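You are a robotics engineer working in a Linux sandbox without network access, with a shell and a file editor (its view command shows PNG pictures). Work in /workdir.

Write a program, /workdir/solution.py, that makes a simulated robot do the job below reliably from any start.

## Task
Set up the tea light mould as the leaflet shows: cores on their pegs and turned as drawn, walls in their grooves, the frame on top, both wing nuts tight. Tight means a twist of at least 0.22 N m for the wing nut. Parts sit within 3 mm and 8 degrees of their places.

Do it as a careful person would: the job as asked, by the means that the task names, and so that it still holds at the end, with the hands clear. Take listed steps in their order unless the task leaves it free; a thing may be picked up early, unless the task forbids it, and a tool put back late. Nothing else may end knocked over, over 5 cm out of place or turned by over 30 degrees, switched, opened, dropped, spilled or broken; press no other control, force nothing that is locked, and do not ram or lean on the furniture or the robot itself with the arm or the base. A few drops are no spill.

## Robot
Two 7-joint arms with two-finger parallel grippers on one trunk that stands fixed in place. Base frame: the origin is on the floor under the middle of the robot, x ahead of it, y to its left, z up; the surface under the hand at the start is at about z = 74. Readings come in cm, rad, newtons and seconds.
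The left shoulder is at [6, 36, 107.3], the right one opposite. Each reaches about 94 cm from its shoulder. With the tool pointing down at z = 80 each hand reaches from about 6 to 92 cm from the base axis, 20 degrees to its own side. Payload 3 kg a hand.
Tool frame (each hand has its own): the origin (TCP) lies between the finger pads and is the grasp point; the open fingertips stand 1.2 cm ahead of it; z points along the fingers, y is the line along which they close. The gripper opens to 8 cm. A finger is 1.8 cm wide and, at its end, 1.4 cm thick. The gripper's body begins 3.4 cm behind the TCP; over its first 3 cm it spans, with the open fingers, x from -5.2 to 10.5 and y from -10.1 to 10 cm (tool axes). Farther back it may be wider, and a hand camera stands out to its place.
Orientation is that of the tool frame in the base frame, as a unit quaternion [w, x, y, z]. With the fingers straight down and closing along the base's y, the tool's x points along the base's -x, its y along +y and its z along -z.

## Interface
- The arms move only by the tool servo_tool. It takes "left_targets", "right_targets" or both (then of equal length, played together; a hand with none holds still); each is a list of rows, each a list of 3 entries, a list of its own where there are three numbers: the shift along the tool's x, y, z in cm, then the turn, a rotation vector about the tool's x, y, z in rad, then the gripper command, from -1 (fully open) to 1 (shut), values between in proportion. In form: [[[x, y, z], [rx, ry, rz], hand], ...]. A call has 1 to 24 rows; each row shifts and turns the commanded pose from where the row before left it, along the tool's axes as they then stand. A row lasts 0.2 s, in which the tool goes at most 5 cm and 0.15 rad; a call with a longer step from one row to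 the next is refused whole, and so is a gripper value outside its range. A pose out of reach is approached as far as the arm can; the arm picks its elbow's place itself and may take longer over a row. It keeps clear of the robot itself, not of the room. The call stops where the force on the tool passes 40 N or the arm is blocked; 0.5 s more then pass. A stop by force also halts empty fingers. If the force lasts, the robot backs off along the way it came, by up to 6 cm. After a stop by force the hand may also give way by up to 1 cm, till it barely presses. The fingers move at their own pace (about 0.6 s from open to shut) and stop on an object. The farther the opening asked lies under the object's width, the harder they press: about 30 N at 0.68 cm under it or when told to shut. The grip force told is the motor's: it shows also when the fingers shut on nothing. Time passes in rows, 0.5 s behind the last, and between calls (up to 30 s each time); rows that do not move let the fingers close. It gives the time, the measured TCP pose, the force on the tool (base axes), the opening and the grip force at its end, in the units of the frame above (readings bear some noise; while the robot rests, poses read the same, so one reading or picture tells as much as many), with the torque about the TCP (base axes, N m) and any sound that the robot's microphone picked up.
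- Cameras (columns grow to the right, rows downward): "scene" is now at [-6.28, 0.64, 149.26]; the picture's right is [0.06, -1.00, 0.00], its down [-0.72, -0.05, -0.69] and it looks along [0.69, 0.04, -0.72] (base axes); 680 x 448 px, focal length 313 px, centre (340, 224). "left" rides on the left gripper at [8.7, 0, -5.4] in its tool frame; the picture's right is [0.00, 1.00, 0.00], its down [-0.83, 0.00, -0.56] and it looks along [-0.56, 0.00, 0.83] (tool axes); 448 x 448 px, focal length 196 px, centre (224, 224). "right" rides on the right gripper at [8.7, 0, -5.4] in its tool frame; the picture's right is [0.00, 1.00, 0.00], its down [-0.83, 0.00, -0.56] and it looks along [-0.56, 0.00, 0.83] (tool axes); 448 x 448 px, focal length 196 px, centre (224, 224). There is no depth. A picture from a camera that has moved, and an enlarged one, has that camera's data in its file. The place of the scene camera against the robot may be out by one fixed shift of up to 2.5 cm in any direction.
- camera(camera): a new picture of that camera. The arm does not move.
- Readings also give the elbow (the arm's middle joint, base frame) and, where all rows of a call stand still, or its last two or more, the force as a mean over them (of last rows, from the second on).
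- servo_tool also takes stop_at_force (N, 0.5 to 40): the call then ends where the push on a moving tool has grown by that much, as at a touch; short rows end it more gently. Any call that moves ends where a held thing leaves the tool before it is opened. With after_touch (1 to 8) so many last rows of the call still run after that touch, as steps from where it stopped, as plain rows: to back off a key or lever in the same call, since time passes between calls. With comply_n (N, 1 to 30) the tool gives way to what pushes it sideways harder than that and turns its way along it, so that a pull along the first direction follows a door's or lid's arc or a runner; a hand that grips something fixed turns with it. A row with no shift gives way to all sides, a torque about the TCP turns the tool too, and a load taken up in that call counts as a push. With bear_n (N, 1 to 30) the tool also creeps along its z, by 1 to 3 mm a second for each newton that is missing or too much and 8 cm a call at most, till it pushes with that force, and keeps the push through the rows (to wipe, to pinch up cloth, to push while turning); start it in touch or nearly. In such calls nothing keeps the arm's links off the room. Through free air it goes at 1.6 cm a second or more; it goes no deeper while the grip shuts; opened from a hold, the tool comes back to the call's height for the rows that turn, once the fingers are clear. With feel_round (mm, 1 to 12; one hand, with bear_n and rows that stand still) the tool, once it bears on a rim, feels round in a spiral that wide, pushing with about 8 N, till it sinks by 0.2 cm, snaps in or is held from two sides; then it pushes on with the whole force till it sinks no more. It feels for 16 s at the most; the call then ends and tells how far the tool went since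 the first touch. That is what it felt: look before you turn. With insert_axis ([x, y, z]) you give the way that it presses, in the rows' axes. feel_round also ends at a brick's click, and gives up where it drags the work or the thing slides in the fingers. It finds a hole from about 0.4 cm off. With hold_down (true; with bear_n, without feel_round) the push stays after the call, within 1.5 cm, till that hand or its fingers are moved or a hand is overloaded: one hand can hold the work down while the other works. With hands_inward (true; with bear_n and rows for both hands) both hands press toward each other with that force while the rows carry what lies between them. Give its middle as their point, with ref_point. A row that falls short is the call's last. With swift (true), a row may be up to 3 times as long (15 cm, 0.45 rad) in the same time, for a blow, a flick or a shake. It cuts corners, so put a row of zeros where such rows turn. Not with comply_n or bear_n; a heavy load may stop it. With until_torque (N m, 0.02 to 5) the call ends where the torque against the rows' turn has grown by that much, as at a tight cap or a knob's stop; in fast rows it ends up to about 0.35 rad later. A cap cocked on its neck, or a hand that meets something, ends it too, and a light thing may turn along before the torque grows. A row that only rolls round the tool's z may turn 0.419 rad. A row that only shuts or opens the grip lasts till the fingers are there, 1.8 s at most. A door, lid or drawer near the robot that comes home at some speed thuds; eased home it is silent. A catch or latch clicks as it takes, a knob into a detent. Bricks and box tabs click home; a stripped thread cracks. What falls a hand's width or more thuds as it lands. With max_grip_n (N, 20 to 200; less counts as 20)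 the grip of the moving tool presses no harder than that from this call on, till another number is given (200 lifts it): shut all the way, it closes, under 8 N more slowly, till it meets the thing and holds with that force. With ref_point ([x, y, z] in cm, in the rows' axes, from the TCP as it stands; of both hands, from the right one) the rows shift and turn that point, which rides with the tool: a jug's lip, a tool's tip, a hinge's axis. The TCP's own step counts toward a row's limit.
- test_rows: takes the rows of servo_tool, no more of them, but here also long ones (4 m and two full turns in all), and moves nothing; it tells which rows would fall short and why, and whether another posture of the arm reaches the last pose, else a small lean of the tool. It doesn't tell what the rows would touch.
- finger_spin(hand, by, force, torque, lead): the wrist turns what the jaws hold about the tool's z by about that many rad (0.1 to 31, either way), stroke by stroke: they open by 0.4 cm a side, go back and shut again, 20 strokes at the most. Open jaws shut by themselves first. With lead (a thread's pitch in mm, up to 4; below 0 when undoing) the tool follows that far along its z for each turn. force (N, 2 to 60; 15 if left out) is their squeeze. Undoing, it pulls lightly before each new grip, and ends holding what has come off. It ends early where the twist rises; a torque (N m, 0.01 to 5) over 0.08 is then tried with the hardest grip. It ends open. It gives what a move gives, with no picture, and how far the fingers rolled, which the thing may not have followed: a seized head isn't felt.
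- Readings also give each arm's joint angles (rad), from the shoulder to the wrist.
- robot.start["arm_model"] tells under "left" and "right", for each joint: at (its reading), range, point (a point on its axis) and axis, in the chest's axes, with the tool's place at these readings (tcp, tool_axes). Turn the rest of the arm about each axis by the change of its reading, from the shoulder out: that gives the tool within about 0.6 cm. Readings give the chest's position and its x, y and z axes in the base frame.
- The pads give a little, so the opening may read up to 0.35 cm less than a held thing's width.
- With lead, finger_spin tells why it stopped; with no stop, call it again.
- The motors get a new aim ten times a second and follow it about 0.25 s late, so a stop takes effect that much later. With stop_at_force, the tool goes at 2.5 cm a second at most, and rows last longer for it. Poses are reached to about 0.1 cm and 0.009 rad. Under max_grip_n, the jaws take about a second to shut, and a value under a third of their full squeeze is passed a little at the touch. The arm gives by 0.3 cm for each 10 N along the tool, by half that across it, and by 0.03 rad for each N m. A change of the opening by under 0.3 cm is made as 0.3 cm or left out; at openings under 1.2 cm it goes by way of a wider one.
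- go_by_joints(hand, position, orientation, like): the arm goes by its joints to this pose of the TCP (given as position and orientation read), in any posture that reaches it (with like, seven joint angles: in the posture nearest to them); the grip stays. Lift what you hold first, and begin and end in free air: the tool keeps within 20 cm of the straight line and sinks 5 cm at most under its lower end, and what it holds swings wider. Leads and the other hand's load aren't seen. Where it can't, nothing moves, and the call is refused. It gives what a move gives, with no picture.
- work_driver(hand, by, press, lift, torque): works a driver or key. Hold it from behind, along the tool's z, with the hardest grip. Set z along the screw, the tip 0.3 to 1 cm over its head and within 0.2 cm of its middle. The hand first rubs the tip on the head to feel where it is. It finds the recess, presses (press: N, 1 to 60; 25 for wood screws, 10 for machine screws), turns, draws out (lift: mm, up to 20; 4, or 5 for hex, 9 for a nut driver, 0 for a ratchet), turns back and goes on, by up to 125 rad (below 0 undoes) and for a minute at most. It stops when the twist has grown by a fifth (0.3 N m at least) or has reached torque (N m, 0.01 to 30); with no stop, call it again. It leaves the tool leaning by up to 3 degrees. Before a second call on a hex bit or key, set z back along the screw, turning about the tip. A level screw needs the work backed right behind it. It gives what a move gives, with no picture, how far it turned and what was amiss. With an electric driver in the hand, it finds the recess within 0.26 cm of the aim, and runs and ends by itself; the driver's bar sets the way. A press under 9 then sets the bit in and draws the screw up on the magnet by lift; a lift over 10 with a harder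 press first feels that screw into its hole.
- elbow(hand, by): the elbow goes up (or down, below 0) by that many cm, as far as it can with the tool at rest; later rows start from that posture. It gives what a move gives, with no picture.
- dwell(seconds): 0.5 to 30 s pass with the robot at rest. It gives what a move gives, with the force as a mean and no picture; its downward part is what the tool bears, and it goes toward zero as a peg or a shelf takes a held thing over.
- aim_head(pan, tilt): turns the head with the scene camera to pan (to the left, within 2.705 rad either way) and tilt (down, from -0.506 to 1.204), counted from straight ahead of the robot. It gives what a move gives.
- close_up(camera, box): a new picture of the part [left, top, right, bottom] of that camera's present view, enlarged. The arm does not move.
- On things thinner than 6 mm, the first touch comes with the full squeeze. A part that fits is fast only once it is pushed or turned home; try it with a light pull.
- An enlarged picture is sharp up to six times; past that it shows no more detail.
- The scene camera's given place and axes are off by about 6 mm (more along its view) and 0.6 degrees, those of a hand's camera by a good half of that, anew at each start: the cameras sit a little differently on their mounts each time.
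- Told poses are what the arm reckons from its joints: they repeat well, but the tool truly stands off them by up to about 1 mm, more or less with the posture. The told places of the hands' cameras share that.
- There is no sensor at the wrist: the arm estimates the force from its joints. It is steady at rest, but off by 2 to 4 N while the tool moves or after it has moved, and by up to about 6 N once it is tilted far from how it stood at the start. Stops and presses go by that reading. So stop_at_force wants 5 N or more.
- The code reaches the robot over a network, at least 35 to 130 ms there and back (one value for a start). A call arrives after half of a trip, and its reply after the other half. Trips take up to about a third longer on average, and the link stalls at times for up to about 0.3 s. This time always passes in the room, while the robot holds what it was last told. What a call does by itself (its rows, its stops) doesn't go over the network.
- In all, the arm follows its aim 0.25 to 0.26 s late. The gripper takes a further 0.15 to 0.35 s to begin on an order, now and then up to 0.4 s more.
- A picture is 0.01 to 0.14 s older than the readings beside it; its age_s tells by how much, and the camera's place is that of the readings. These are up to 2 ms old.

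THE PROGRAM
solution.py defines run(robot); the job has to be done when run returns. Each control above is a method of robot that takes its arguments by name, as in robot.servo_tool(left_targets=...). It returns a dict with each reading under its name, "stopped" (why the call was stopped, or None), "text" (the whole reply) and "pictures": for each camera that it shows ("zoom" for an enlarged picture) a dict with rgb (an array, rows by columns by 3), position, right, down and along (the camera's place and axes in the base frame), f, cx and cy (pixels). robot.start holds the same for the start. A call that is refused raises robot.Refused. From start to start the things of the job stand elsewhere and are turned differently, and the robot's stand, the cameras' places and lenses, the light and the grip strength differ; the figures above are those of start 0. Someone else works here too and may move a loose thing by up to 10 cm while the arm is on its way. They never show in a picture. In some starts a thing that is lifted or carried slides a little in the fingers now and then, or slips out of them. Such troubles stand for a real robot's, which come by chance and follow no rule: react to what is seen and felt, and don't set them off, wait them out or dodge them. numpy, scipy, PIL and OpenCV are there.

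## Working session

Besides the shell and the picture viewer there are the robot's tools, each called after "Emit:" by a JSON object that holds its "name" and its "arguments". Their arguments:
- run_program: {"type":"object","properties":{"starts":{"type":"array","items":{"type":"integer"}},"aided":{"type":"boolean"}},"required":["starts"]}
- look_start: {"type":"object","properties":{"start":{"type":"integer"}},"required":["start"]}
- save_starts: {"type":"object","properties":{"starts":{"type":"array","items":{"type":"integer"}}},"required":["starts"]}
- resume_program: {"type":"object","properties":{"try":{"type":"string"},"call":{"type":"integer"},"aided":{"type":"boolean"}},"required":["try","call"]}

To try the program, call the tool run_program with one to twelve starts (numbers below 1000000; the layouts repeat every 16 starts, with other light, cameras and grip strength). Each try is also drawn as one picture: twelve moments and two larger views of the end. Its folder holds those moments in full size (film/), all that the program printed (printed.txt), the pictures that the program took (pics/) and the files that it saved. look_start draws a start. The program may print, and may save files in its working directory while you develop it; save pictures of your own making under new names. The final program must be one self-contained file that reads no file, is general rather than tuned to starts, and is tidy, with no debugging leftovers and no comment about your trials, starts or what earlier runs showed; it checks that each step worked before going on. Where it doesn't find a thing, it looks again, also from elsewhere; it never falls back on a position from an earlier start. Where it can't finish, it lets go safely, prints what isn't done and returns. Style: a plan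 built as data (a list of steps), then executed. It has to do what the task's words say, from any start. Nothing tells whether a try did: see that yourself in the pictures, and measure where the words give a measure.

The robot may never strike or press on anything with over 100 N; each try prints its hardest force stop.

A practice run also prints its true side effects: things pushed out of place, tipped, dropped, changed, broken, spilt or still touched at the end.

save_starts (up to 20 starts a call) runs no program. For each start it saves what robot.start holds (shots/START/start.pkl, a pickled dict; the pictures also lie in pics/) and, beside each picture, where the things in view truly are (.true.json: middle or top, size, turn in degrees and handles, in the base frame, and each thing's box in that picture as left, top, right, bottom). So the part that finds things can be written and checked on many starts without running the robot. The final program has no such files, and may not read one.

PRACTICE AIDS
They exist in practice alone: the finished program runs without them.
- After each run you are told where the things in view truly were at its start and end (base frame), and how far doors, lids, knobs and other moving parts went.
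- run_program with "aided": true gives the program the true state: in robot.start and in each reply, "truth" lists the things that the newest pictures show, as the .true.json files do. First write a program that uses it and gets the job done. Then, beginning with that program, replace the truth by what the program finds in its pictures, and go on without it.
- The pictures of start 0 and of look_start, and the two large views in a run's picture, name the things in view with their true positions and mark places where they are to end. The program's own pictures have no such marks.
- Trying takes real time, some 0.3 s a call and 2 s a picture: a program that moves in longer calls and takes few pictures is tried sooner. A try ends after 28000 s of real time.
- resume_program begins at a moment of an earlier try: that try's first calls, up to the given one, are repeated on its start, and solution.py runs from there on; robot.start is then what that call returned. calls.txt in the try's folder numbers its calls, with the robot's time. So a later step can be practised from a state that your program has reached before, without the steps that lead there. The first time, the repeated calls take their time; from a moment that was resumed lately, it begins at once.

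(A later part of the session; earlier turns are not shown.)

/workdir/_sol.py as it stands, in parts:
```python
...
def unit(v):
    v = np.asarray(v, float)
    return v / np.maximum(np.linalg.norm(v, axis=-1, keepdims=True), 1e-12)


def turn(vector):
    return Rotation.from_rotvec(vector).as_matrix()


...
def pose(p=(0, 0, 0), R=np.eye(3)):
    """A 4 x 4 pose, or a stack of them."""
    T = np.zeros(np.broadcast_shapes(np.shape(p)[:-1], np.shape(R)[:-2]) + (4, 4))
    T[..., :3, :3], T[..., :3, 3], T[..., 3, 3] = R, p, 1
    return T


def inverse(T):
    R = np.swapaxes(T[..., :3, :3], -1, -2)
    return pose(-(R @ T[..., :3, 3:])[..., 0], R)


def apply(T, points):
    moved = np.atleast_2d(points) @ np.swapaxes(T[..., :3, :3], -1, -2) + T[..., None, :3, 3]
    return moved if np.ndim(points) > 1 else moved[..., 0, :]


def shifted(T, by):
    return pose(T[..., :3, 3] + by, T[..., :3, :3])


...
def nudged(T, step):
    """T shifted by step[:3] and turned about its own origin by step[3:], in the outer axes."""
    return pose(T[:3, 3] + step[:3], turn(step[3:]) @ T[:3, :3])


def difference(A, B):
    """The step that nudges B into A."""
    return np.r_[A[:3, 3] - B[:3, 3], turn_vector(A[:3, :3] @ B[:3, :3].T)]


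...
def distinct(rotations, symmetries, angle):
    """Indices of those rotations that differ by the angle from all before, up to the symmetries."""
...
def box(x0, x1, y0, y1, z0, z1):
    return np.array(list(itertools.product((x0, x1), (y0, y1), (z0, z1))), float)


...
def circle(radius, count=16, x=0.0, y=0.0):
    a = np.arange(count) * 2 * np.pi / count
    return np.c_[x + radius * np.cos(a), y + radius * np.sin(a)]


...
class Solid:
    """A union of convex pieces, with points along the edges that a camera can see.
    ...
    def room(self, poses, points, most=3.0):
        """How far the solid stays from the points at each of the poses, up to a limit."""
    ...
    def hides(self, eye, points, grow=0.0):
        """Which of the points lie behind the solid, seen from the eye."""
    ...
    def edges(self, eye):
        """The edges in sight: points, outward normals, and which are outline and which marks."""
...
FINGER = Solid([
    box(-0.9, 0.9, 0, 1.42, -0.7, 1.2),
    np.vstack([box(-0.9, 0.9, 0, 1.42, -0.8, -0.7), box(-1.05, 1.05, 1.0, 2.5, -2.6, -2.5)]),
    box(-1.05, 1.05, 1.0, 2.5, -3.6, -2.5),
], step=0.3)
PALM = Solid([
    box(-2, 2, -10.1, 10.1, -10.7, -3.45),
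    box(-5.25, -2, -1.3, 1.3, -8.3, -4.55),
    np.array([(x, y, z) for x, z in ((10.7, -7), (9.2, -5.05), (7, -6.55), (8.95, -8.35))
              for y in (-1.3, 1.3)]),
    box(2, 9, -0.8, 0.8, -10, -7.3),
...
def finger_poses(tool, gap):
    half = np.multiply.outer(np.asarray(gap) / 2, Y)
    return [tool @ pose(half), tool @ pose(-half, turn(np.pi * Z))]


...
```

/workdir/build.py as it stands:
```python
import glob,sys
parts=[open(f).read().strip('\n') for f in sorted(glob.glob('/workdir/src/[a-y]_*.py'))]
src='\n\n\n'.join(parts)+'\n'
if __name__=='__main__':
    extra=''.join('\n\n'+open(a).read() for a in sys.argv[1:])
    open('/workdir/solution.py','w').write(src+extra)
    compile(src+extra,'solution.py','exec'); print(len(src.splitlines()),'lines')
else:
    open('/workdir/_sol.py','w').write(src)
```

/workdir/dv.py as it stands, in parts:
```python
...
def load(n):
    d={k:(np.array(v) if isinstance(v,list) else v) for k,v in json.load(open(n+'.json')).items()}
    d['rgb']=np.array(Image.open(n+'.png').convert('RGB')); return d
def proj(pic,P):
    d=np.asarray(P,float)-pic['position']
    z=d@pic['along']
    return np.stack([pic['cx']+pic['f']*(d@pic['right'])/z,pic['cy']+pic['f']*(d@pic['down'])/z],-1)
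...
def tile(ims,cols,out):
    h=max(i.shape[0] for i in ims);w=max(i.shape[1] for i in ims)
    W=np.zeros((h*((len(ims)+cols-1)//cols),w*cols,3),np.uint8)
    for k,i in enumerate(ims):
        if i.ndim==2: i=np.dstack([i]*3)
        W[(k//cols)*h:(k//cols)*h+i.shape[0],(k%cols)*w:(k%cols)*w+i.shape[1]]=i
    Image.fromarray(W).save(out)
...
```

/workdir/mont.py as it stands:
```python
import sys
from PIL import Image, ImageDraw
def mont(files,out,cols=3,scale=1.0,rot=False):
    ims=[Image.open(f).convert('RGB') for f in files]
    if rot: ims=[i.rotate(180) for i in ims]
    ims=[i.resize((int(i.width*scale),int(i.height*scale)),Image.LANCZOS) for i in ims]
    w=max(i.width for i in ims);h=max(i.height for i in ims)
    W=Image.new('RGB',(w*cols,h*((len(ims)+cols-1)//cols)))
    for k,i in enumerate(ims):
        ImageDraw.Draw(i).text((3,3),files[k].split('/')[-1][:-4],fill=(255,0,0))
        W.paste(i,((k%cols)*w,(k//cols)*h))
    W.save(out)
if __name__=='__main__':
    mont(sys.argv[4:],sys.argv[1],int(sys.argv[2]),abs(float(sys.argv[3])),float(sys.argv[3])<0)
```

```bash
cd /workdir && cat > src/c_vision.py <<'E'
# ---------------------------------------------------------------- pictures

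# Colours as (log red / green, log blue / green), in light and in shade.
SHADES = [("purple", 0.09, 0.27), ("wood", 0.11, -0.21), ("wood", 0.2, -0.45), ("grey", 0.01, 0.02),
          ("pink", 0.36, 0.14), ("pink", 0.8, 0.2), ("blue", -0.4, 0.36), ("blue", -1.0, 0.5),
          ("yellow", 0.08, -0.7), ("yellow", 0.25, -1.4), ("green", -0.45, -0.2),
          ("orange", 0.55, -0.55)]


class Thing:
    """Something of a known kind at a pose in the room."""

    def __init__(self, kind, at):
        self.kind, self.pose = kind, at

    @property
    def middle(self):
        return apply(self.pose, self.kind.pivot)

    @property
    def body(self):
        return self.kind.solid, self.pose


class View:
    """A picture with its camera's pose, and the bodies known to stand in front of the camera."""

    def __init__(self, picture, mount=np.eye(4), bodies=()):
        self.rgb = np.asarray(picture["rgb"], np.float32)
        axes = np.c_[picture["right"], picture["down"], picture["along"]]
        self.told = pose(picture["position"], Rotation.from_matrix(axes).as_matrix())
        self.pose = self.told @ mount
        self.f, self.centre = picture["f"], np.array([picture["cx"], picture["cy"]]) - 0.5
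        self.size = np.array(self.rgb.shape[1::-1])
        self.bodies = list(bodies)
        self.blurs = {}
        smooth = self.blurred(0.7) + 4
        chroma = np.log(smooth[..., [0, 2]] / smooth[..., 1:2])
        board = np.linalg.norm(chroma - SHADES[0][1:], axis=-1) < 0.11
        if board.mean() > 0.1:
            chroma -= np.median(chroma[board], axis=0) - SHADES[0][1:]
        self.shade = np.argmin([np.sum((chroma - s[1:]) ** 2, -1) for s in SHADES], axis=0)
        self.lit = smooth.max(-1) > 30

    @property
    def eye(self):
        return self.pose[:3, 3]

    def blurred(self, sigma):
        sigma = 2 ** (round(2 * np.log2(sigma)) / 2)
        if sigma not in self.blurs:
            self.blurs[sigma] = cv2.GaussianBlur(self.rgb, (0, 0), sigma)
        return self.blurs[sigma]

    def mask(self, colour):
        return np.array([s[0] == colour for s in SHADES])[self.shade] & self.lit

    def project(self, points):
        """Pixels of the points, and the pixels to a cm there (0 behind the camera)."""
        local = apply(inverse(self.pose), points)
        scale = self.f / np.maximum(local[..., 2], 0.5)
        return self.centre + local[..., :2] * scale[..., None], scale * (local[..., 2] > 0.5)

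    def shows(self, points, border=0):
        uv, scale = self.project(points)
        return (scale > 0) & np.all((uv >= border) & (uv <= self.size - 1 - border), axis=-1)

    def sample(self, image, points):
        """The image at the points, 0 where they lie outside it."""
        u, v = np.clip(self.project(points)[0].round(), 0, self.size - 1).astype(int).T
        return image[v, u] * self.shows(points)

    def onto(self, pixels, height):
        """Where the pixels' rays meet a level plane."""
        rays = np.c_[(pixels - self.centre) / self.f, np.ones(len(pixels))] @ self.pose[:3, :3].T
        return self.eye + rays * (height - self.eye[2]) / np.minimum(rays[:, 2:], -1e-3)

    def silhouette(self, bodies, grow=0.0):
        image = np.zeros(self.rgb.shape[:2], np.uint8)
        for solid, at in bodies:
            for piece in solid.pieces:
                uv, scale = self.project(apply(at, piece))
                if scale.any():
                    hull = cv2.convexHull(np.round(16 * uv.clip(-5000, 5000)).astype(np.int32))
                    cv2.fillConvexPoly(image, hull, 1, shift=4)
                    if grow:
                        width = int(np.clip(2 * grow * np.median(scale), 1, 60))
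                        cv2.polylines(image, [hull], True, 1, width, shift=4)
        return image > 0

    def clear(self, points, others=(), grow=0.08):
        """Which of the points no known body hides."""
        clear = np.ones(len(points), bool)
        if len(points):
            middle = points.mean(0)
            spread = np.linalg.norm(points - middle, axis=1).max() + grow
            for solid, at in self.bodies + list(others):
                way, to = middle - self.eye, apply(at, solid.middle) - self.eye
                if np.linalg.norm(to - way * np.clip(to @ way / (way @ way), 0, 1)) < spread + solid.radius:
                    back = inverse(at)
                    clear &= ~solid.hides(apply(back, self.eye), apply(back, points), grow)
        return clear


# ---------------------------------------------------------------- fitting shapes to pictures


class Edges:
    """The edges of a posed solid in a view, each point matched with the nearest step in colour.

    miss is how far (cm) each point must move along its normal to lie on that step.
    """

    def __init__(self, view, solid, at, reach, others=()):
        p, m, outline, marked = solid.edges(apply(inverse(at), view.eye))
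        p, m = apply(at, p), m @ at[:3, :3].T
        uv, scale = view.project(p)
        span = np.maximum(reach * scale, 2.0)
        keep = view.shows(p, span[:, None])
        keep[keep] = view.clear(p[keep], others)
        p, m, uv, scale, span = (v[keep] for v in (p, m, uv, scale, span))
        self.p, self.m, self.scale, self.outline, self.marked = p, m, scale, outline[keep], marked[keep]
        self.miss, self.found = np.zeros(len(p)), np.zeros(len(p), bool)
        if not len(p):
            return
        across = (m @ view.pose[:3, :3])[:, :2]
        slant, across = np.linalg.norm(across, axis=1), unit(across)
        k = np.linspace(-1.25, 1.25, 31)
        sigma = max(0.7, np.median(span) / 12)
        profile = 0
        for aside in (-1.5, 0, 1.5):
            middle = uv + aside * across[:, ::-1] * (1, -1)
            xy = (middle[:, None] + across[:, None] * np.outer(span, k)[..., None]).astype(np.float32)
            profile = profile + cv2.remap(view.blurred(sigma), xy, None, cv2.INTER_CUBIC,
                                          borderMode=cv2.BORDER_REPLICATE) / 3
        slope = np.linalg.norm(profile[:, 2:] - profile[:, :-2], axis=2) * 6 / span[:, None]
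        peak = (slope[:, 1:-1] > slope[:, :-2]) & (slope[:, 1:-1] >= slope[:, 2:])
        score = np.sqrt(slope[:, 1:-1]) * peak * np.exp(-1.2 * k[2:-2] ** 2)
        j, i = score.argmax(1) + 1, np.arange(len(p))
        a, b, c = slope[i, j - 1], slope[i, j], slope[i, j + 1]
        self.miss = (k[j + 1] + (a - c) / np.minimum(a - 2 * b + c, -1e-6) / 24) * span * slant / scale
        self.found = (score.max(1) > 0) & (b * max(1, sigma) > 5)

    @property
    def support(self):
        return self.found * np.exp(-(self.miss / np.hypot(0.05, 0.8 / self.scale)) ** 2)


def spread(across, up, tilt, yaw):
    """How sure a pose is beforehand, as a weight for each of its six steps."""
    return np.diag(1 / np.array([across, across, up, tilt, tilt, yaw]) ** 2)


def fit(solid, at, views, weights, reaches, others=(), prior=None, mount=None):
    """The pose that lays the solid's edges on the pictures' edges, kept near the prior one.

    Given the mount of the views' camera, this is corrected too and returned after the pose.
    """
    centred = pose(solid.middle)
    prior = at if prior is None else prior
    for reach in reaches:
        rows, misses, sure = [], [], []
        for view in views:
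            e = Edges(view, solid, at, reach, others)
            p, m = e.p[e.found], e.m[e.found]
            own = m @ view.pose[:3, :3]
            rows.append(np.c_[m, np.cross(p - apply(at, solid.middle), m),
                              -own, np.cross(own, apply(inverse(view.pose), p))])
            misses.append(e.miss[e.found])
            sure.append(0.3 / (0.02 ** 2 + 1 / e.scale[e.found] ** 2))
        count = 6 if mount is None else 12
        A, miss, sure = np.vstack(rows)[:, :count], np.concatenate(misses), np.concatenate(sure)
        W = np.diag(np.r_[np.zeros(6), [4.0] * 3, [1e4] * 3])[:count, :count]
        W[:6, :6] = weights
        off = difference(at @ centred, prior @ centred)
        if mount is not None:
            off = np.r_[off, difference(mount, np.eye(4))]
        step = np.zeros(count)
        for _ in range(5):
            w = sure / (1 + ((miss - A @ step) / (0.4 * reach)) ** 2) ** 2
            step = np.linalg.solve(A.T @ (A * w[:, None]) + W, A.T @ (w * miss) - W @ off)
        at = nudged(at @ centred, step[:6]) @ inverse(centred)
        if mount is not None:
            mount = mount @ pose(step[6:9], turn(step[9:]))
            for view in views:
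                view.pose = view.told @ mount
    return at if mount is None else (at, mount)


class Match:
    """How well a kind at a pose agrees with the views."""

    def __init__(self, kind, at, views, others=()):
        self.pose = at
        support, marks, filled = [], [], []
        for view in views:
            e = Edges(view, kind.solid, at, 0.1, others)
            support.append(e.support)
            marks.append(e.support[e.marked])
            inner = e.p[e.outline] - e.m[e.outline] * np.maximum(0.12, 1.5 / e.scale[e.outline, None])
            filled.append(view.sample(view.mask(kind.colour), inner))
        support, marks, filled = (np.concatenate(v) for v in (support, marks, filled))
        self.edges = support.sum() / (len(support) + 10)
        self.colour = filled.sum() / (len(filled) + 5)
        self.evidence = np.sum(support - 0.4) + 4 * np.sum(marks - 0.5)
        self.marks = marks.sum() / (len(marks) + 3)
        self.score = self.edges * (0.5 + 0.5 * self.colour)


def outline_slopes(view, mask, blind, scale):
    """The blurred mask's slope as complex numbers, about 1 long on its rim and 0 where blind."""
    sigma = max(0.8, scale)
    soft = cv2.GaussianBlur(mask.astype(np.float32), (0, 0), sigma)
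    slope = cv2.Sobel(soft, -1, 1, 0) + 1j * cv2.Sobel(soft, -1, 0, 1)
    return np.pad((-slope * sigma * 0.31 * ~blind).astype(np.complex64), 1)


def sweep(solid, poses, offsets, views, slopes, count=48):
    """For each pose and each offset from it, how well the outline lies on the masks' rims."""
    pick = np.random.default_rng(0).permutation(np.nonzero(~solid.marked)[0])[:6 * count]
    p, t, n1, n2 = solid.p[pick], solid.t[pick], solid.n1[pick], solid.n2[pick]
    total = np.zeros((len(poses), len(offsets)), np.float32)
    for view, slope in zip(views, slopes):
        shifts = (offsets @ view.pose[:3, :3]).astype(np.float32)
        for first in range(0, len(poses), 64):
            seen = inverse(view.pose) @ poses[first:first + 64]
            sight = inverse(seen)[:, None, :3, 3] - p
            outline = (np.sum(sight * n1, -1) > 0) != (np.sum(sight * n2, -1) > 0)
            k = np.argsort(~outline, axis=1, kind="stable")[:, :count]
            m = np.cross(t[k], np.take_along_axis(sight, k[..., None], 1))
            m *= np.sign(np.sum(m * (n1 + n2)[k], -1, keepdims=True))
            m = unit((m @ np.swapaxes(seen[:, :3, :3], 1, 2))[..., :2])
            used = np.take_along_axis(outline, k, 1)
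            normal = ((m[..., 0] - 1j * m[..., 1]) * used / (used.sum(1, keepdims=True) + 1))
            local = apply(seen, p[k]).astype(np.float32)
            x, y, z = (local[..., i, None] + shifts[:, i] for i in range(3))
            scale = np.float32(view.f) / np.maximum(z, 0.5)
            u = np.clip(x * scale + np.float32(view.centre[0] + 1.5), 0, view.size[0] + 1).astype(np.int32)
            v = np.clip(y * scale + np.float32(view.centre[1] + 1.5), 0, view.size[1] + 1).astype(np.int32)
            along = normal.astype(np.complex64)[:, None] @ slope.ravel()[v * slope.shape[1] + u]
            total[first:first + 64] += along[:, 0].real
    return total


def lattice(*halves, step):
    axes = [np.arange(-round(h / step), round(h / step) + 1) * step for h in halves]
    return np.array(list(itertools.product(*axes)))


def resting_turns(kind, step):
    """The kind's rests at every heading, so finely that no corner is farther off than the step."""
    count = int(np.ceil(2 * np.pi * kind.solid.radius / step / 12)) * 12
    turns = np.array([turn(2 * np.pi * k / count * Z) @ R for R in kind.rests for k in range(count)])
    return turns[distinct(turns, kind.alike[:, :3, :3], 1.2 * np.pi / count)]


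def best_poses(kind, poses, offsets, scores, count):
    """The best scoring poses that are not the same over again, with their scores."""
    found = []
    for i in np.argsort(-scores.max(1))[:30 * count]:
        at = shifted(poses[i], offsets[scores[i].argmax()])
        if len(found) < count and all(mismatch(kind, at, other) > 0.9 for other, _ in found):
            found.append((at, scores[i].max()))
    return found


def mismatch(kind, A, B, turns=None):
    """How far the kind's corners lie apart at most between two poses, up to its symmetry."""
    corners = box(*np.c_[kind.solid.low, kind.solid.high].ravel())
    turns = kind.alike if turns is None else turns
    return np.linalg.norm(apply(A @ turns, corners) - apply(B, corners), axis=-1).max(-1).min()
E
cat > vt.py <<'E'
import build,time,json,sys
from _sol import *
from dv import load,tile
CAM=pose([8.7,0,-5.4],Rotation.from_matrix(np.c_[[0,1,0],[-.83,0,-.56],[-.56,0,.83]]).as_matrix())
def hview(name,gap=8.0,mount=np.eye(4)):
    v=View(load(name),mount); tool=v.told@inverse(CAM)
    v.bodies=[(FINGER,T) for T in finger_poses(tool,gap)]+[(PALMFACE,tool)]
    return v
PALMFACE=Solid([PALM.pieces[0]],step=3)
COL=dict(purple=(90,60,140),wood=(150,120,70),grey=(255,255,255),pink=(255,80,160),blue=(0,90,255),yellow=(255,255,0),green=(0,220,80),orange=(255,100,0))
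def labels(v):
    im=np.array([COL[s[0]] for s in SHADES],np.uint8)[v.shade]*v.lit[...,None]
    s=v.silhouette(v.bodies); im[s]//=2
    return im
def draw(v,things,scale=1,im=None):
    im=cv2.resize(v.rgb.astype(np.uint8) if im is None else im,None,fx=scale,fy=scale)
    for k,T in things:
        e=Edges(v,k.solid,T,0.1); uv=(v.project(e.p)[0]+.5)*scale-.5
        for (a,b),s in zip(uv,e.support): cv2.circle(im,(int(a*16),int(b*16)),12,(0,255,0) if s>.5 else (255,0,0),-1,cv2.LINE_AA,4)
    return im
E
python3 - <<'E'
from vt import *
ims=[labels(hview(f'survey/{s}/{n}')) for s,n in [(0,'left1'),(2,'right0'),(5,'left0'),(7,'right1'),(9,'left1'),(11,'right1'),(12,'right0'),(14,'left1')]]
ims+=[labels(View(load(f'runs/013_start3/{n}'))) for n in ('at','up','held2','over')]
tile(ims,4,'pics/a.png')
E
```

```text
(no output)
```

View /workdir/pics/a.png

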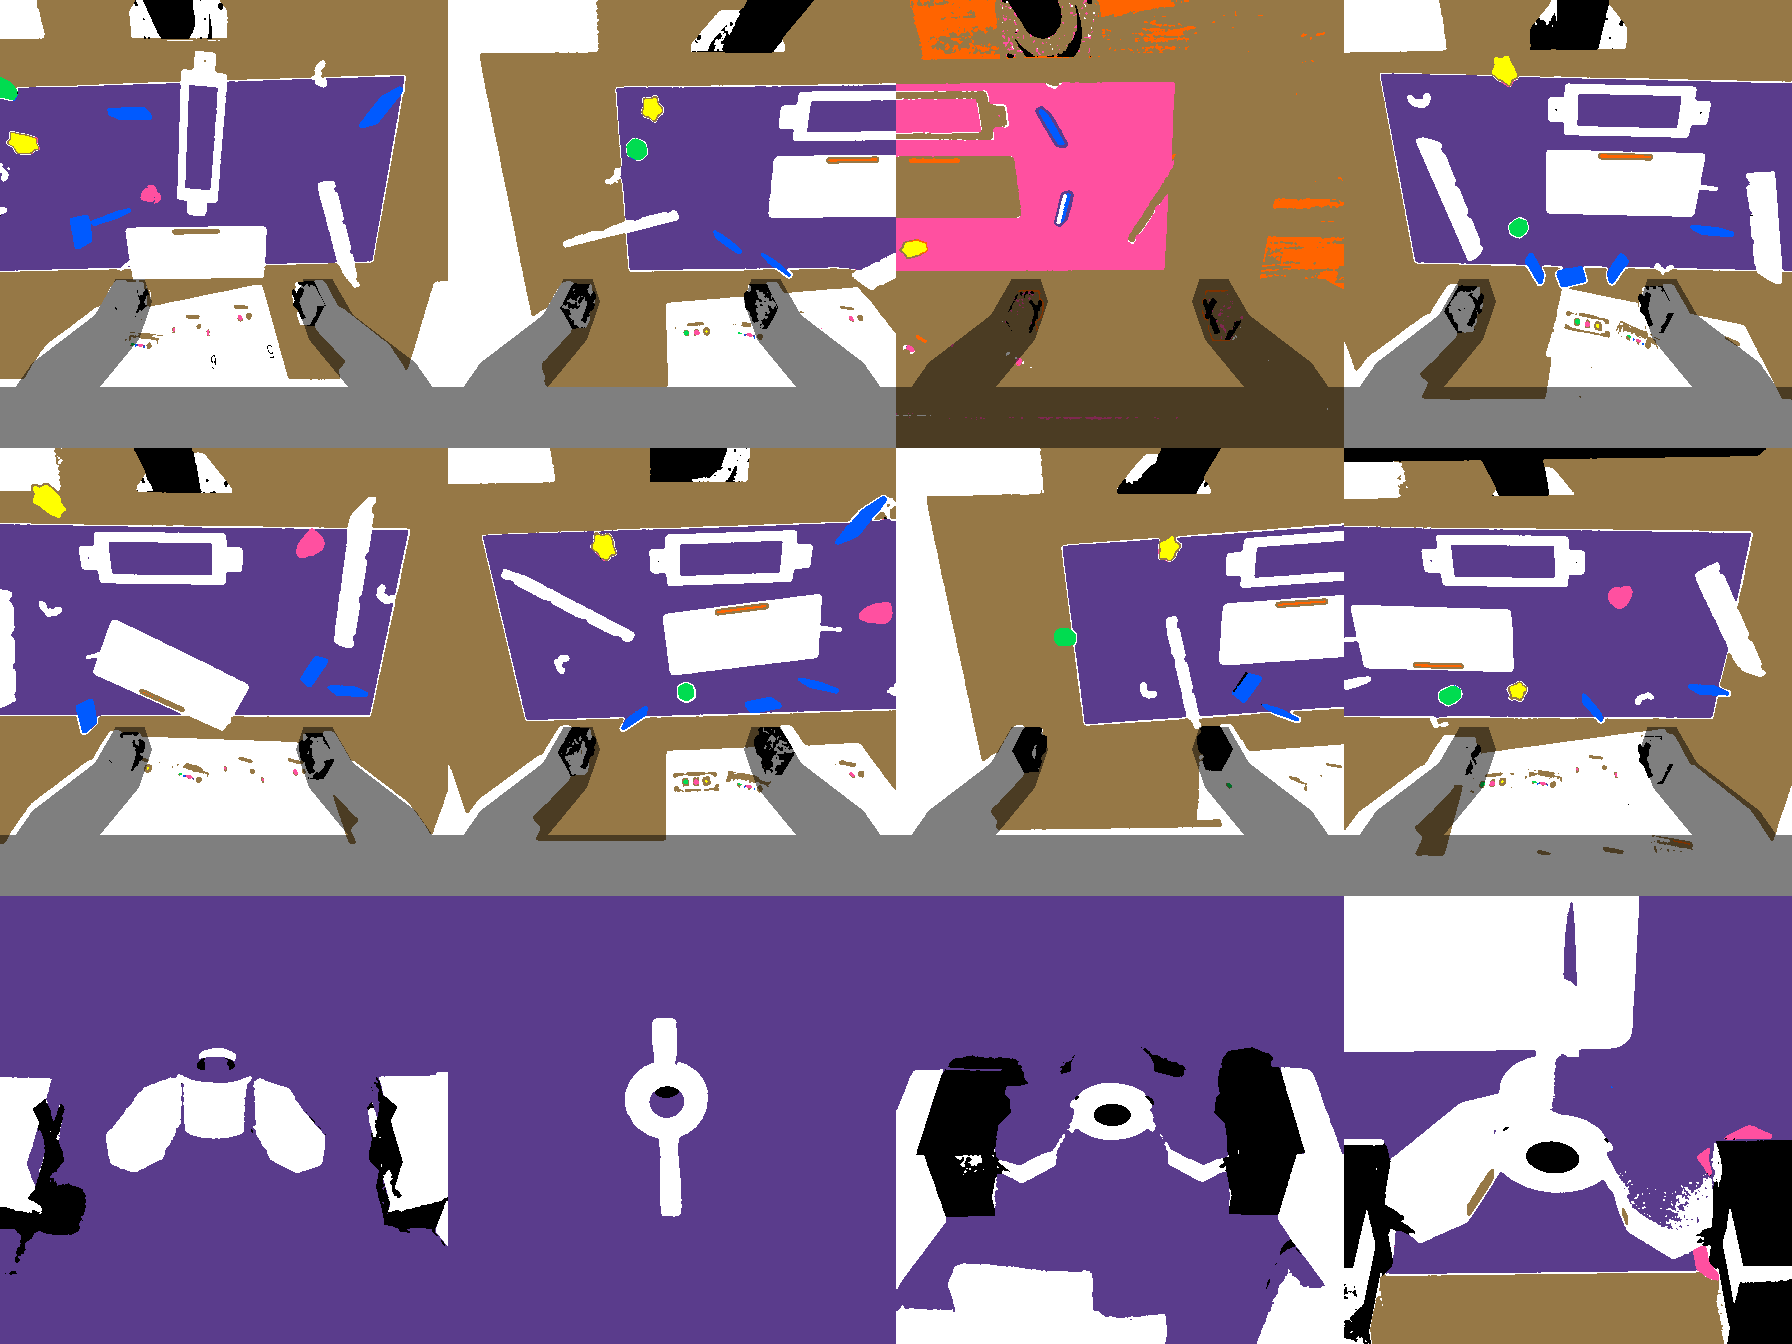

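```bash
cd /workdir && python3 - <<'E'
from vt import *
def modes(rgb):
    s=cv2.GaussianBlur(rgb.astype(np.float32),(0,0),1)+4; c=np.log(s[...,[0,2]]/s[...,1:2]).reshape(-1,2)
    H,_,_=np.histogram2d(*c.T,bins=200,range=[[-1,1],[-1,1]]); H=cv2.GaussianBlur(H,(0,0),2)
    out=[]
    for lo,hi in((115,160),(55,92)):
        i,j=np.unravel_index(H[:,lo:hi].argmax(),H[:,lo:hi].shape); out+=[round(i/100-.995,2),round((j+lo)/100-.995,2)]
    return out
for s in range(16):
    print(s,[modes(load(f'survey/{s}/{n}')['rgb']) for n in('scene','left0','left1','right0','right1')].__repr__().replace('np.float64','').replace('(','').replace(')',''))
print([modes(load(f'runs/013_start3/{n}')['rgb'])[:2] for n in('at','up','held2','over','rel')].__repr__().replace('np.float64',''))
E
```

```text
0 [[0.11, 0.29, 0.11, -0.21], [0.09, 0.28, 0.1, -0.18], [0.1, 0.3, 0.1, -0.18], [0.09, 0.26, 0.12, -0.24], [0.1, 0.29, 0.1, -0.21]]
1 [[0.09, 0.3, 0.1, -0.2], [0.13, 0.24, 0.13, -0.21], [0.13, 0.28, 0.13, -0.22], [0.1, 0.29, 0.12, -0.21], [0.1, 0.3, 0.12, -0.2]]
2 [[0.12, 0.3, 0.12, -0.19], [0.11, 0.24, 0.11, -0.2], [0.12, 0.28, 0.12, -0.24], [0.09, 0.3, 0.12, -0.21], [0.09, 0.32, 0.11, -0.2]]
3 [[0.11, 0.32, 0.11, -0.18], [0.09, 0.29, 0.09, -0.17], [0.1, 0.33, 0.08, -0.16], [0.11, 0.3, 0.12, -0.18], [0.12, 0.32, 0.11, -0.18]]
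4 [[0.11, 0.3, 0.11, -0.19], [0.09, 0.31, 0.09, -0.16], [0.1, 0.33, 0.08, -0.15], [0.15, 0.24, 0.16, -0.24], [0.16, 0.28, 0.15, -0.22]]
5 [[0.06, 0.34, 0.06, -0.17], [0.29, 0.18, 0.19, -0.09], [0.3, 0.2, 0.19, -0.1], [0.1, 0.29, 0.13, -0.2], [0.11, 0.33, 0.11, -0.18]]
6 [[0.1, 0.29, 0.11, -0.18], [0.09, 0.26, 0.1, -0.18], [0.1, 0.31, 0.09, -0.18], [0.1, 0.29, 0.13, -0.19], [0.12, 0.34, 0.11, -0.18]]
7 [[0.12, 0.3, 0.12, -0.2], [0.11, 0.28, 0.11, -0.19], [0.12, 0.31, 0.1, -0.18], [0.11, 0.29, 0.12, -0.21], [0.12, 0.32, 0.11, -0.2]]
8 [[0.11, 0.31, 0.11, -0.2], [0.12, 0.26, 0.12, -0.19], [0.13, 0.29, 0.12, -0.19], [0.13, 0.26, 0.15, -0.26], [0.13, 0.29, 0.13, -0.22]]
9 [[0.1, 0.3, 0.1, -0.19], [0.08, 0.3, 0.09, -0.15], [0.09, 0.34, 0.09, -0.16], [0.12, 0.26, 0.13, -0.24], [0.13, 0.31, 0.13, -0.24]]
10 [[0.1, 0.28, 0.11, -0.21], [0.11, 0.26, 0.11, -0.19], [0.12, 0.29, 0.11, -0.19], [0.11, 0.26, 0.13, -0.24], [0.12, 0.29, 0.12, -0.21]]
11 [[0.08, 0.31, 0.09, -0.2], [0.05, 0.3, 0.06, -0.17], [0.06, 0.32, 0.06, -0.18], [0.09, 0.31, 0.11, -0.19], [0.09, 0.33, 0.1, -0.18]]
12 [[0.11, 0.3, 0.1, -0.19], [0.08, 0.29, 0.08, -0.17], [0.09, 0.32, 0.08, -0.17], [0.08, 0.26, 0.09, -0.21], [0.09, 0.3, 0.09, -0.21]]
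13 [[0.1, 0.29, 0.1, -0.2], [0.1, 0.28, 0.1, -0.18], [0.1, 0.3, 0.1, -0.18], [0.08, 0.3, 0.1, -0.19], [0.09, 0.33, 0.09, -0.18]]
14 [[0.09, 0.29, 0.1, -0.2], [0.08, 0.26, 0.09, -0.18], [0.09, 0.3, 0.09, -0.18], [0.1, 0.28, 0.12, -0.22], [0.1, 0.26, 0.12, -0.21]]
15 [[0.12, 0.28, 0.11, -0.2], [0.11, 0.24, 0.12, -0.2], [0.12, 0.28, 0.11, -0.19], [0.11, 0.26, 0.12, -0.21], [0.12, 0.29, 0.12, -0.2]]
[[(0.09), (0.32)], [(0.09), (0.31)], [(0.13), (0.4)], [(0.1), (0.35)], [(0.13), (0.4)]]
```

```bash
cd /workdir && python3 mont.py pics/a.png 4 1 survey/5/left0.png survey/5/left1.png survey/5/right1.png shots/5/pics/000_left.png; python3 - <<'E'
from vt import *
for n in ['survey/5/left1','survey/5/right1','survey/4/right1','survey/11/left1']:
    v=View(load(n)); T=json.load(open(n.rsplit('/',1)[0]+'/truth.json'))
    out=[]
    for t in T:
        if 'core' in t['name'] or 'cross' in t['name'] or 'base' in t['name'] or 'board' in t['name']:
            p=np.array([t['centre'][:2]+[t['foot_top_z'][1] if 'base' not in t['name'] else 76.3]])+([1.5,3,0] if 'base' in t['name'] else [8,20,0] if 'board' in t['name'] else 0)
            if v.shows(p)[0]:
                u,w=v.project(p)[0][0].round().astype(int); c=v.blurred(1)[w,u]; out.append((t['name'][:5],c.round().astype(int).tolist(),np.log((c[[0,2]]+4)/(c[1]+4)).astype(float).round(2).tolist()))
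    print(n,out)
E
```

```text
survey/5/left1 [('mould', [250, 207, 185], [0.19, -0.11]), ('star ', [253, 203, 71], [0.22, -1.01]), ('heart', [255, 184, 183], [0.32, -0.01]), ('cross', [54, 78, 111], [-0.35, 0.34]), ('cross', [60, 80, 110], [-0.27, 0.31]), ('cross', [62, 96, 136], [-0.41, 0.34]), ('work ', [156, 117, 141], [0.28, 0.18])]
survey/5/right1 [('mould', [216, 214, 213], [0.01, -0.0]), ('star ', [239, 224, 138], [0.06, -0.47]), ('heart', [230, 158, 189], [0.36, 0.17]), ('hexag', [91, 169, 130], [-0.6, -0.26]), ('cross', [66, 115, 171], [-0.54, 0.38]), ('cross', [66, 112, 167], [-0.5, 0.39]), ('cross', [82, 117, 171], [-0.34, 0.37]), ('cross', [58, 103, 161], [-0.54, 0.43]), ('work ', [137, 124, 166], [0.1, 0.28])]
survey/4/right1 [('mould', [254, 244, 234], [0.04, -0.04]), ('star ', [254, 226, 77], [0.12, -1.05]), ('heart', [255, 189, 217], [0.29, 0.13]), ('hexag', [127, 190, 147], [-0.39, -0.25]), ('cross', [160, 136, 175], [0.16, 0.25]), ('cross', [92, 146, 204], [-0.45, 0.33]), ('cross', [117, 136, 169], [-0.14, 0.21]), ('cross', [65, 81, 122], [-0.2, 0.4]), ('work ', [139, 126, 128], [0.1, 0.01])]
survey/11/left1 [('mould', [234, 241, 241], [-0.03, -0.0]), ('star ', [244, 227, 78], [0.07, -1.03]), ('heart', [239, 162, 199], [0.38, 0.2]), ('hexag', [125, 225, 178], [-0.57, -0.23]), ('cross', [45, 74, 121], [-0.46, 0.47]), ('cross', [108, 135, 190], [-0.22, 0.33]), ('cross', [123, 145, 193], [-0.15, 0.28]), ('cross', [124, 147, 171], [-0.17, 0.15]), ('work ', [134, 127, 175], [0.05, 0.31])]
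```

View /workdir/pics/a.png

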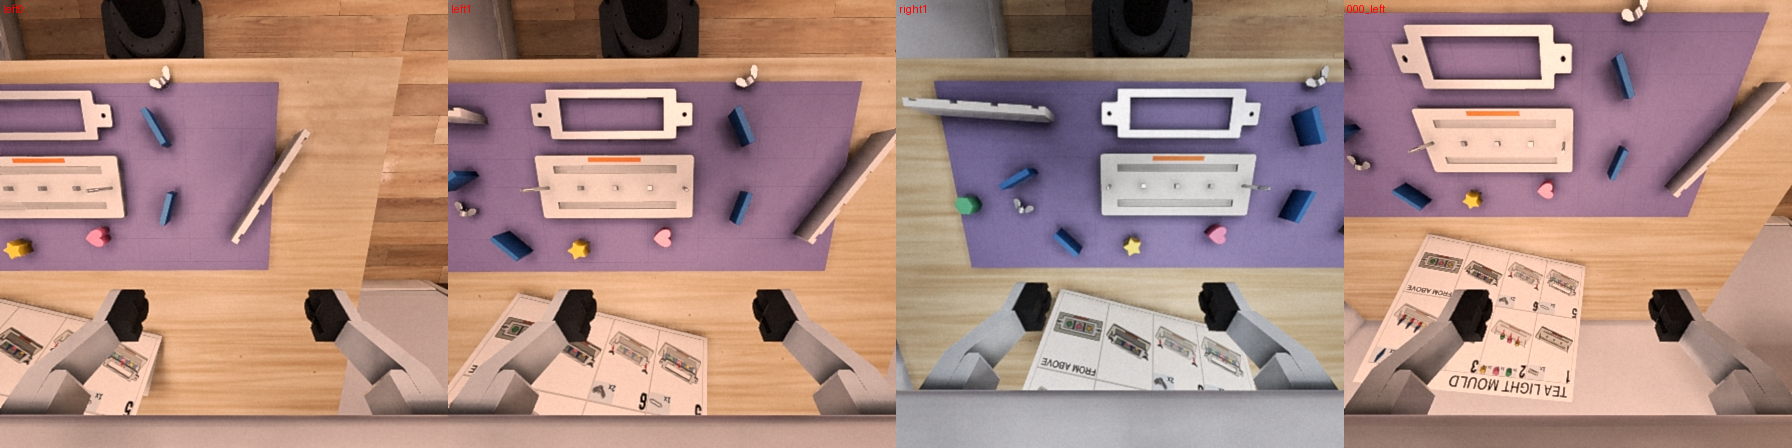

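Emit:
{"name": "save_starts", "arguments": {"starts": [100,101,102,103,104,105,106,107,108,109,110,111,112,113,114,115,116,117,118,119]}}

```text
shots/100: start.pkl, pics/000_scene.true.json, pics/000_right.true.json, pics/000_left.true.json
shots/101: start.pkl, pics/000_scene.true.json, pics/000_right.true.json, pics/000_left.true.json
shots/102: start.pkl, pics/000_scene.true.json, pics/000_right.true.json, pics/000_left.true.json
shots/103: start.pkl, pics/000_scene.true.json, pics/000_right.true.json, pics/000_left.true.json
shots/104: start.pkl, pics/000_scene.true.json, pics/000_right.true.json, pics/000_left.true.json
shots/105: start.pkl, pics/000_scene.true.json, pics/000_right.true.json, pics/000_left.true.json
shots/106: start.pkl, pics/000_scene.true.json, pics/000_right.true.json, pics/000_left.true.json
shots/107: start.pkl, pics/000_scene.true.json, pics/000_right.true.json, pics/000_left.true.json
shots/108: start.pkl, pics/000_scene.true.json, pics/000_right.true.json, pics/000_left.true.json
shots/109: start.pkl, pics/000_scene.true.json, pics/000_right.true.json, pics/000_left.true.json
shots/110: start.pkl, pics/000_scene.true.json, pics/000_right.true.json, pics/000_left.true.json
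shots/111: start.pkl, pics/000_scene.true.json, pics/000_right.true.json, pics/000_left.true.json
shots/112: start.pkl, pics/000_scene.true.json, pics/000_right.true.json, pics/000_left.true.json
shots/113: start.pkl, pics/000_scene.true.json, pics/000_right.true.json, pics/000_left.true.json
shots/114: start.pkl, pics/000_scene.true.json, pics/000_right.true.json, pics/000_left.true.json
shots/115: start.pkl, pics/000_scene.true.json, pics/000_right.true.json, pics/000_left.true.json
shots/116: start.pkl, pics/000_scene.true.json, pics/000_right.true.json, pics/000_left.true.json
shots/117: start.pkl, pics/000_scene.true.json, pics/000_right.true.json, pics/000_left.true.json
shots/118: start.pkl, pics/000_scene.true.json, pics/000_right.true.json, pics/000_left.true.json
shots/119: start.pkl, pics/000_scene.true.json, pics/000_right.true.json, pics/000_left.true.json
```

Emit:
{"name": "save_starts", "arguments": {"starts": [120,121,122,123,124,125,126,127,128,129,130,131,132,133,134,135,136,137,138,139]}}

```text
shots/120: start.pkl, pics/000_scene.true.json, pics/000_right.true.json, pics/000_left.true.json
shots/121: start.pkl, pics/000_scene.true.json, pics/000_right.true.json, pics/000_left.true.json
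shots/122: start.pkl, pics/000_scene.true.json, pics/000_right.true.json, pics/000_left.true.json
shots/123: start.pkl, pics/000_scene.true.json, pics/000_right.true.json, pics/000_left.true.json
shots/124: start.pkl, pics/000_scene.true.json, pics/000_right.true.json, pics/000_left.true.json
shots/125: start.pkl, pics/000_scene.true.json, pics/000_right.true.json, pics/000_left.true.json
shots/126: start.pkl, pics/000_scene.true.json, pics/000_right.true.json, pics/000_left.true.json
shots/127: start.pkl, pics/000_scene.true.json, pics/000_right.true.json, pics/000_left.true.json
shots/128: start.pkl, pics/000_scene.true.json, pics/000_right.true.json, pics/000_left.true.json
shots/129: start.pkl, pics/000_scene.true.json, pics/000_right.true.json, pics/000_left.true.json
shots/130: start.pkl, pics/000_scene.true.json, pics/000_right.true.json, pics/000_left.true.json
shots/131: start.pkl, pics/000_scene.true.json, pics/000_right.true.json, pics/000_left.true.json
shots/132: start.pkl, pics/000_scene.true.json, pics/000_right.true.json, pics/000_left.true.json
shots/133: start.pkl, pics/000_scene.true.json, pics/000_right.true.json, pics/000_left.true.json
shots/134: start.pkl, pics/000_scene.true.json, pics/000_right.true.json, pics/000_left.true.json
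shots/135: start.pkl, pics/000_scene.true.json, pics/000_right.true.json, pics/000_left.true.json
shots/136: start.pkl, pics/000_scene.true.json, pics/000_right.true.json, pics/000_left.true.json
shots/137: start.pkl, pics/000_scene.true.json, pics/000_right.true.json, pics/000_left.true.json
shots/138: start.pkl, pics/000_scene.true.json, pics/000_right.true.json, pics/000_left.true.json
shots/139: start.pkl, pics/000_scene.true.json, pics/000_right.true.json, pics/000_left.true.json
```

```bash
cd /workdir && python3 - <<'E'
import cv2,numpy as np,json
from dv import tile
ims=[]
for s in range(100,140):
    for c in('left','right'):
        ims.append(cv2.resize(cv2.imread(f'shots/{s}/pics/000_{c}.png')[...,::-1],(150,150),interpolation=cv2.INTER_AREA))
tile(ims,12,'pics/a.png')
for s in (3,115,131,4,100,116):
    T={}
    for c in('scene','left','right'):
        for t in json.load(open(f'shots/{s}/pics/000_{c}.true.json'))['things']: T[(t['name'],tuple(t['centre']))]=t['yaw']
    print(s,[(k[0][:4],k[1][:2],v) for k,v in sorted(T.items()) if k[0][:4] in('star','moul','wing')])
E
```

```text
3 [('moul', (54.8, 3.0), -90.0), ('moul', (91.9, 9.4), -100.0), ('star', (65.2, -0.7), -21.0), ('wing', (57.9, -17.5), -121.0), ('wing', (66.0, 29.6), 1.0)]
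115 [('moul', (54.8, 3.0), -90.0), ('moul', (91.9, 9.3), -100.0), ('star', (65.2, -0.7), -21.0), ('wing', (57.9, -17.5), -121.0), ('wing', (66.1, 29.5), 1.0)]
131 [('moul', (54.8, 3.0), -90.0), ('moul', (91.9, 9.3), -100.0), ('star', (65.2, -0.7), -21.0), ('wing', (57.9, -17.5), -121.0), ('wing', (66.1, 29.5), 1.0)]
4 [('moul', (60.3, 8.6), -88.0), ('star', (69.1, -29.5), 158.0), ('wing', (63.3, -14.5), 4.0), ('wing', (68.3, 9.7), 58.0)]
100 [('moul', (60.3, 8.6), -88.0), ('moul', (94.7, 18.4), -99.0), ('star', (69.2, -29.4), 158.0), ('wing', (63.3, -14.5), 4.0), ('wing', (68.3, 9.8), 58.0)]
116 [('moul', (60.3, 8.6), -88.0), ('star', (69.1, -29.5), 158.0), ('wing', (63.3, -14.5), 4.0), ('wing', (68.3, 9.7), 58.0)]
```

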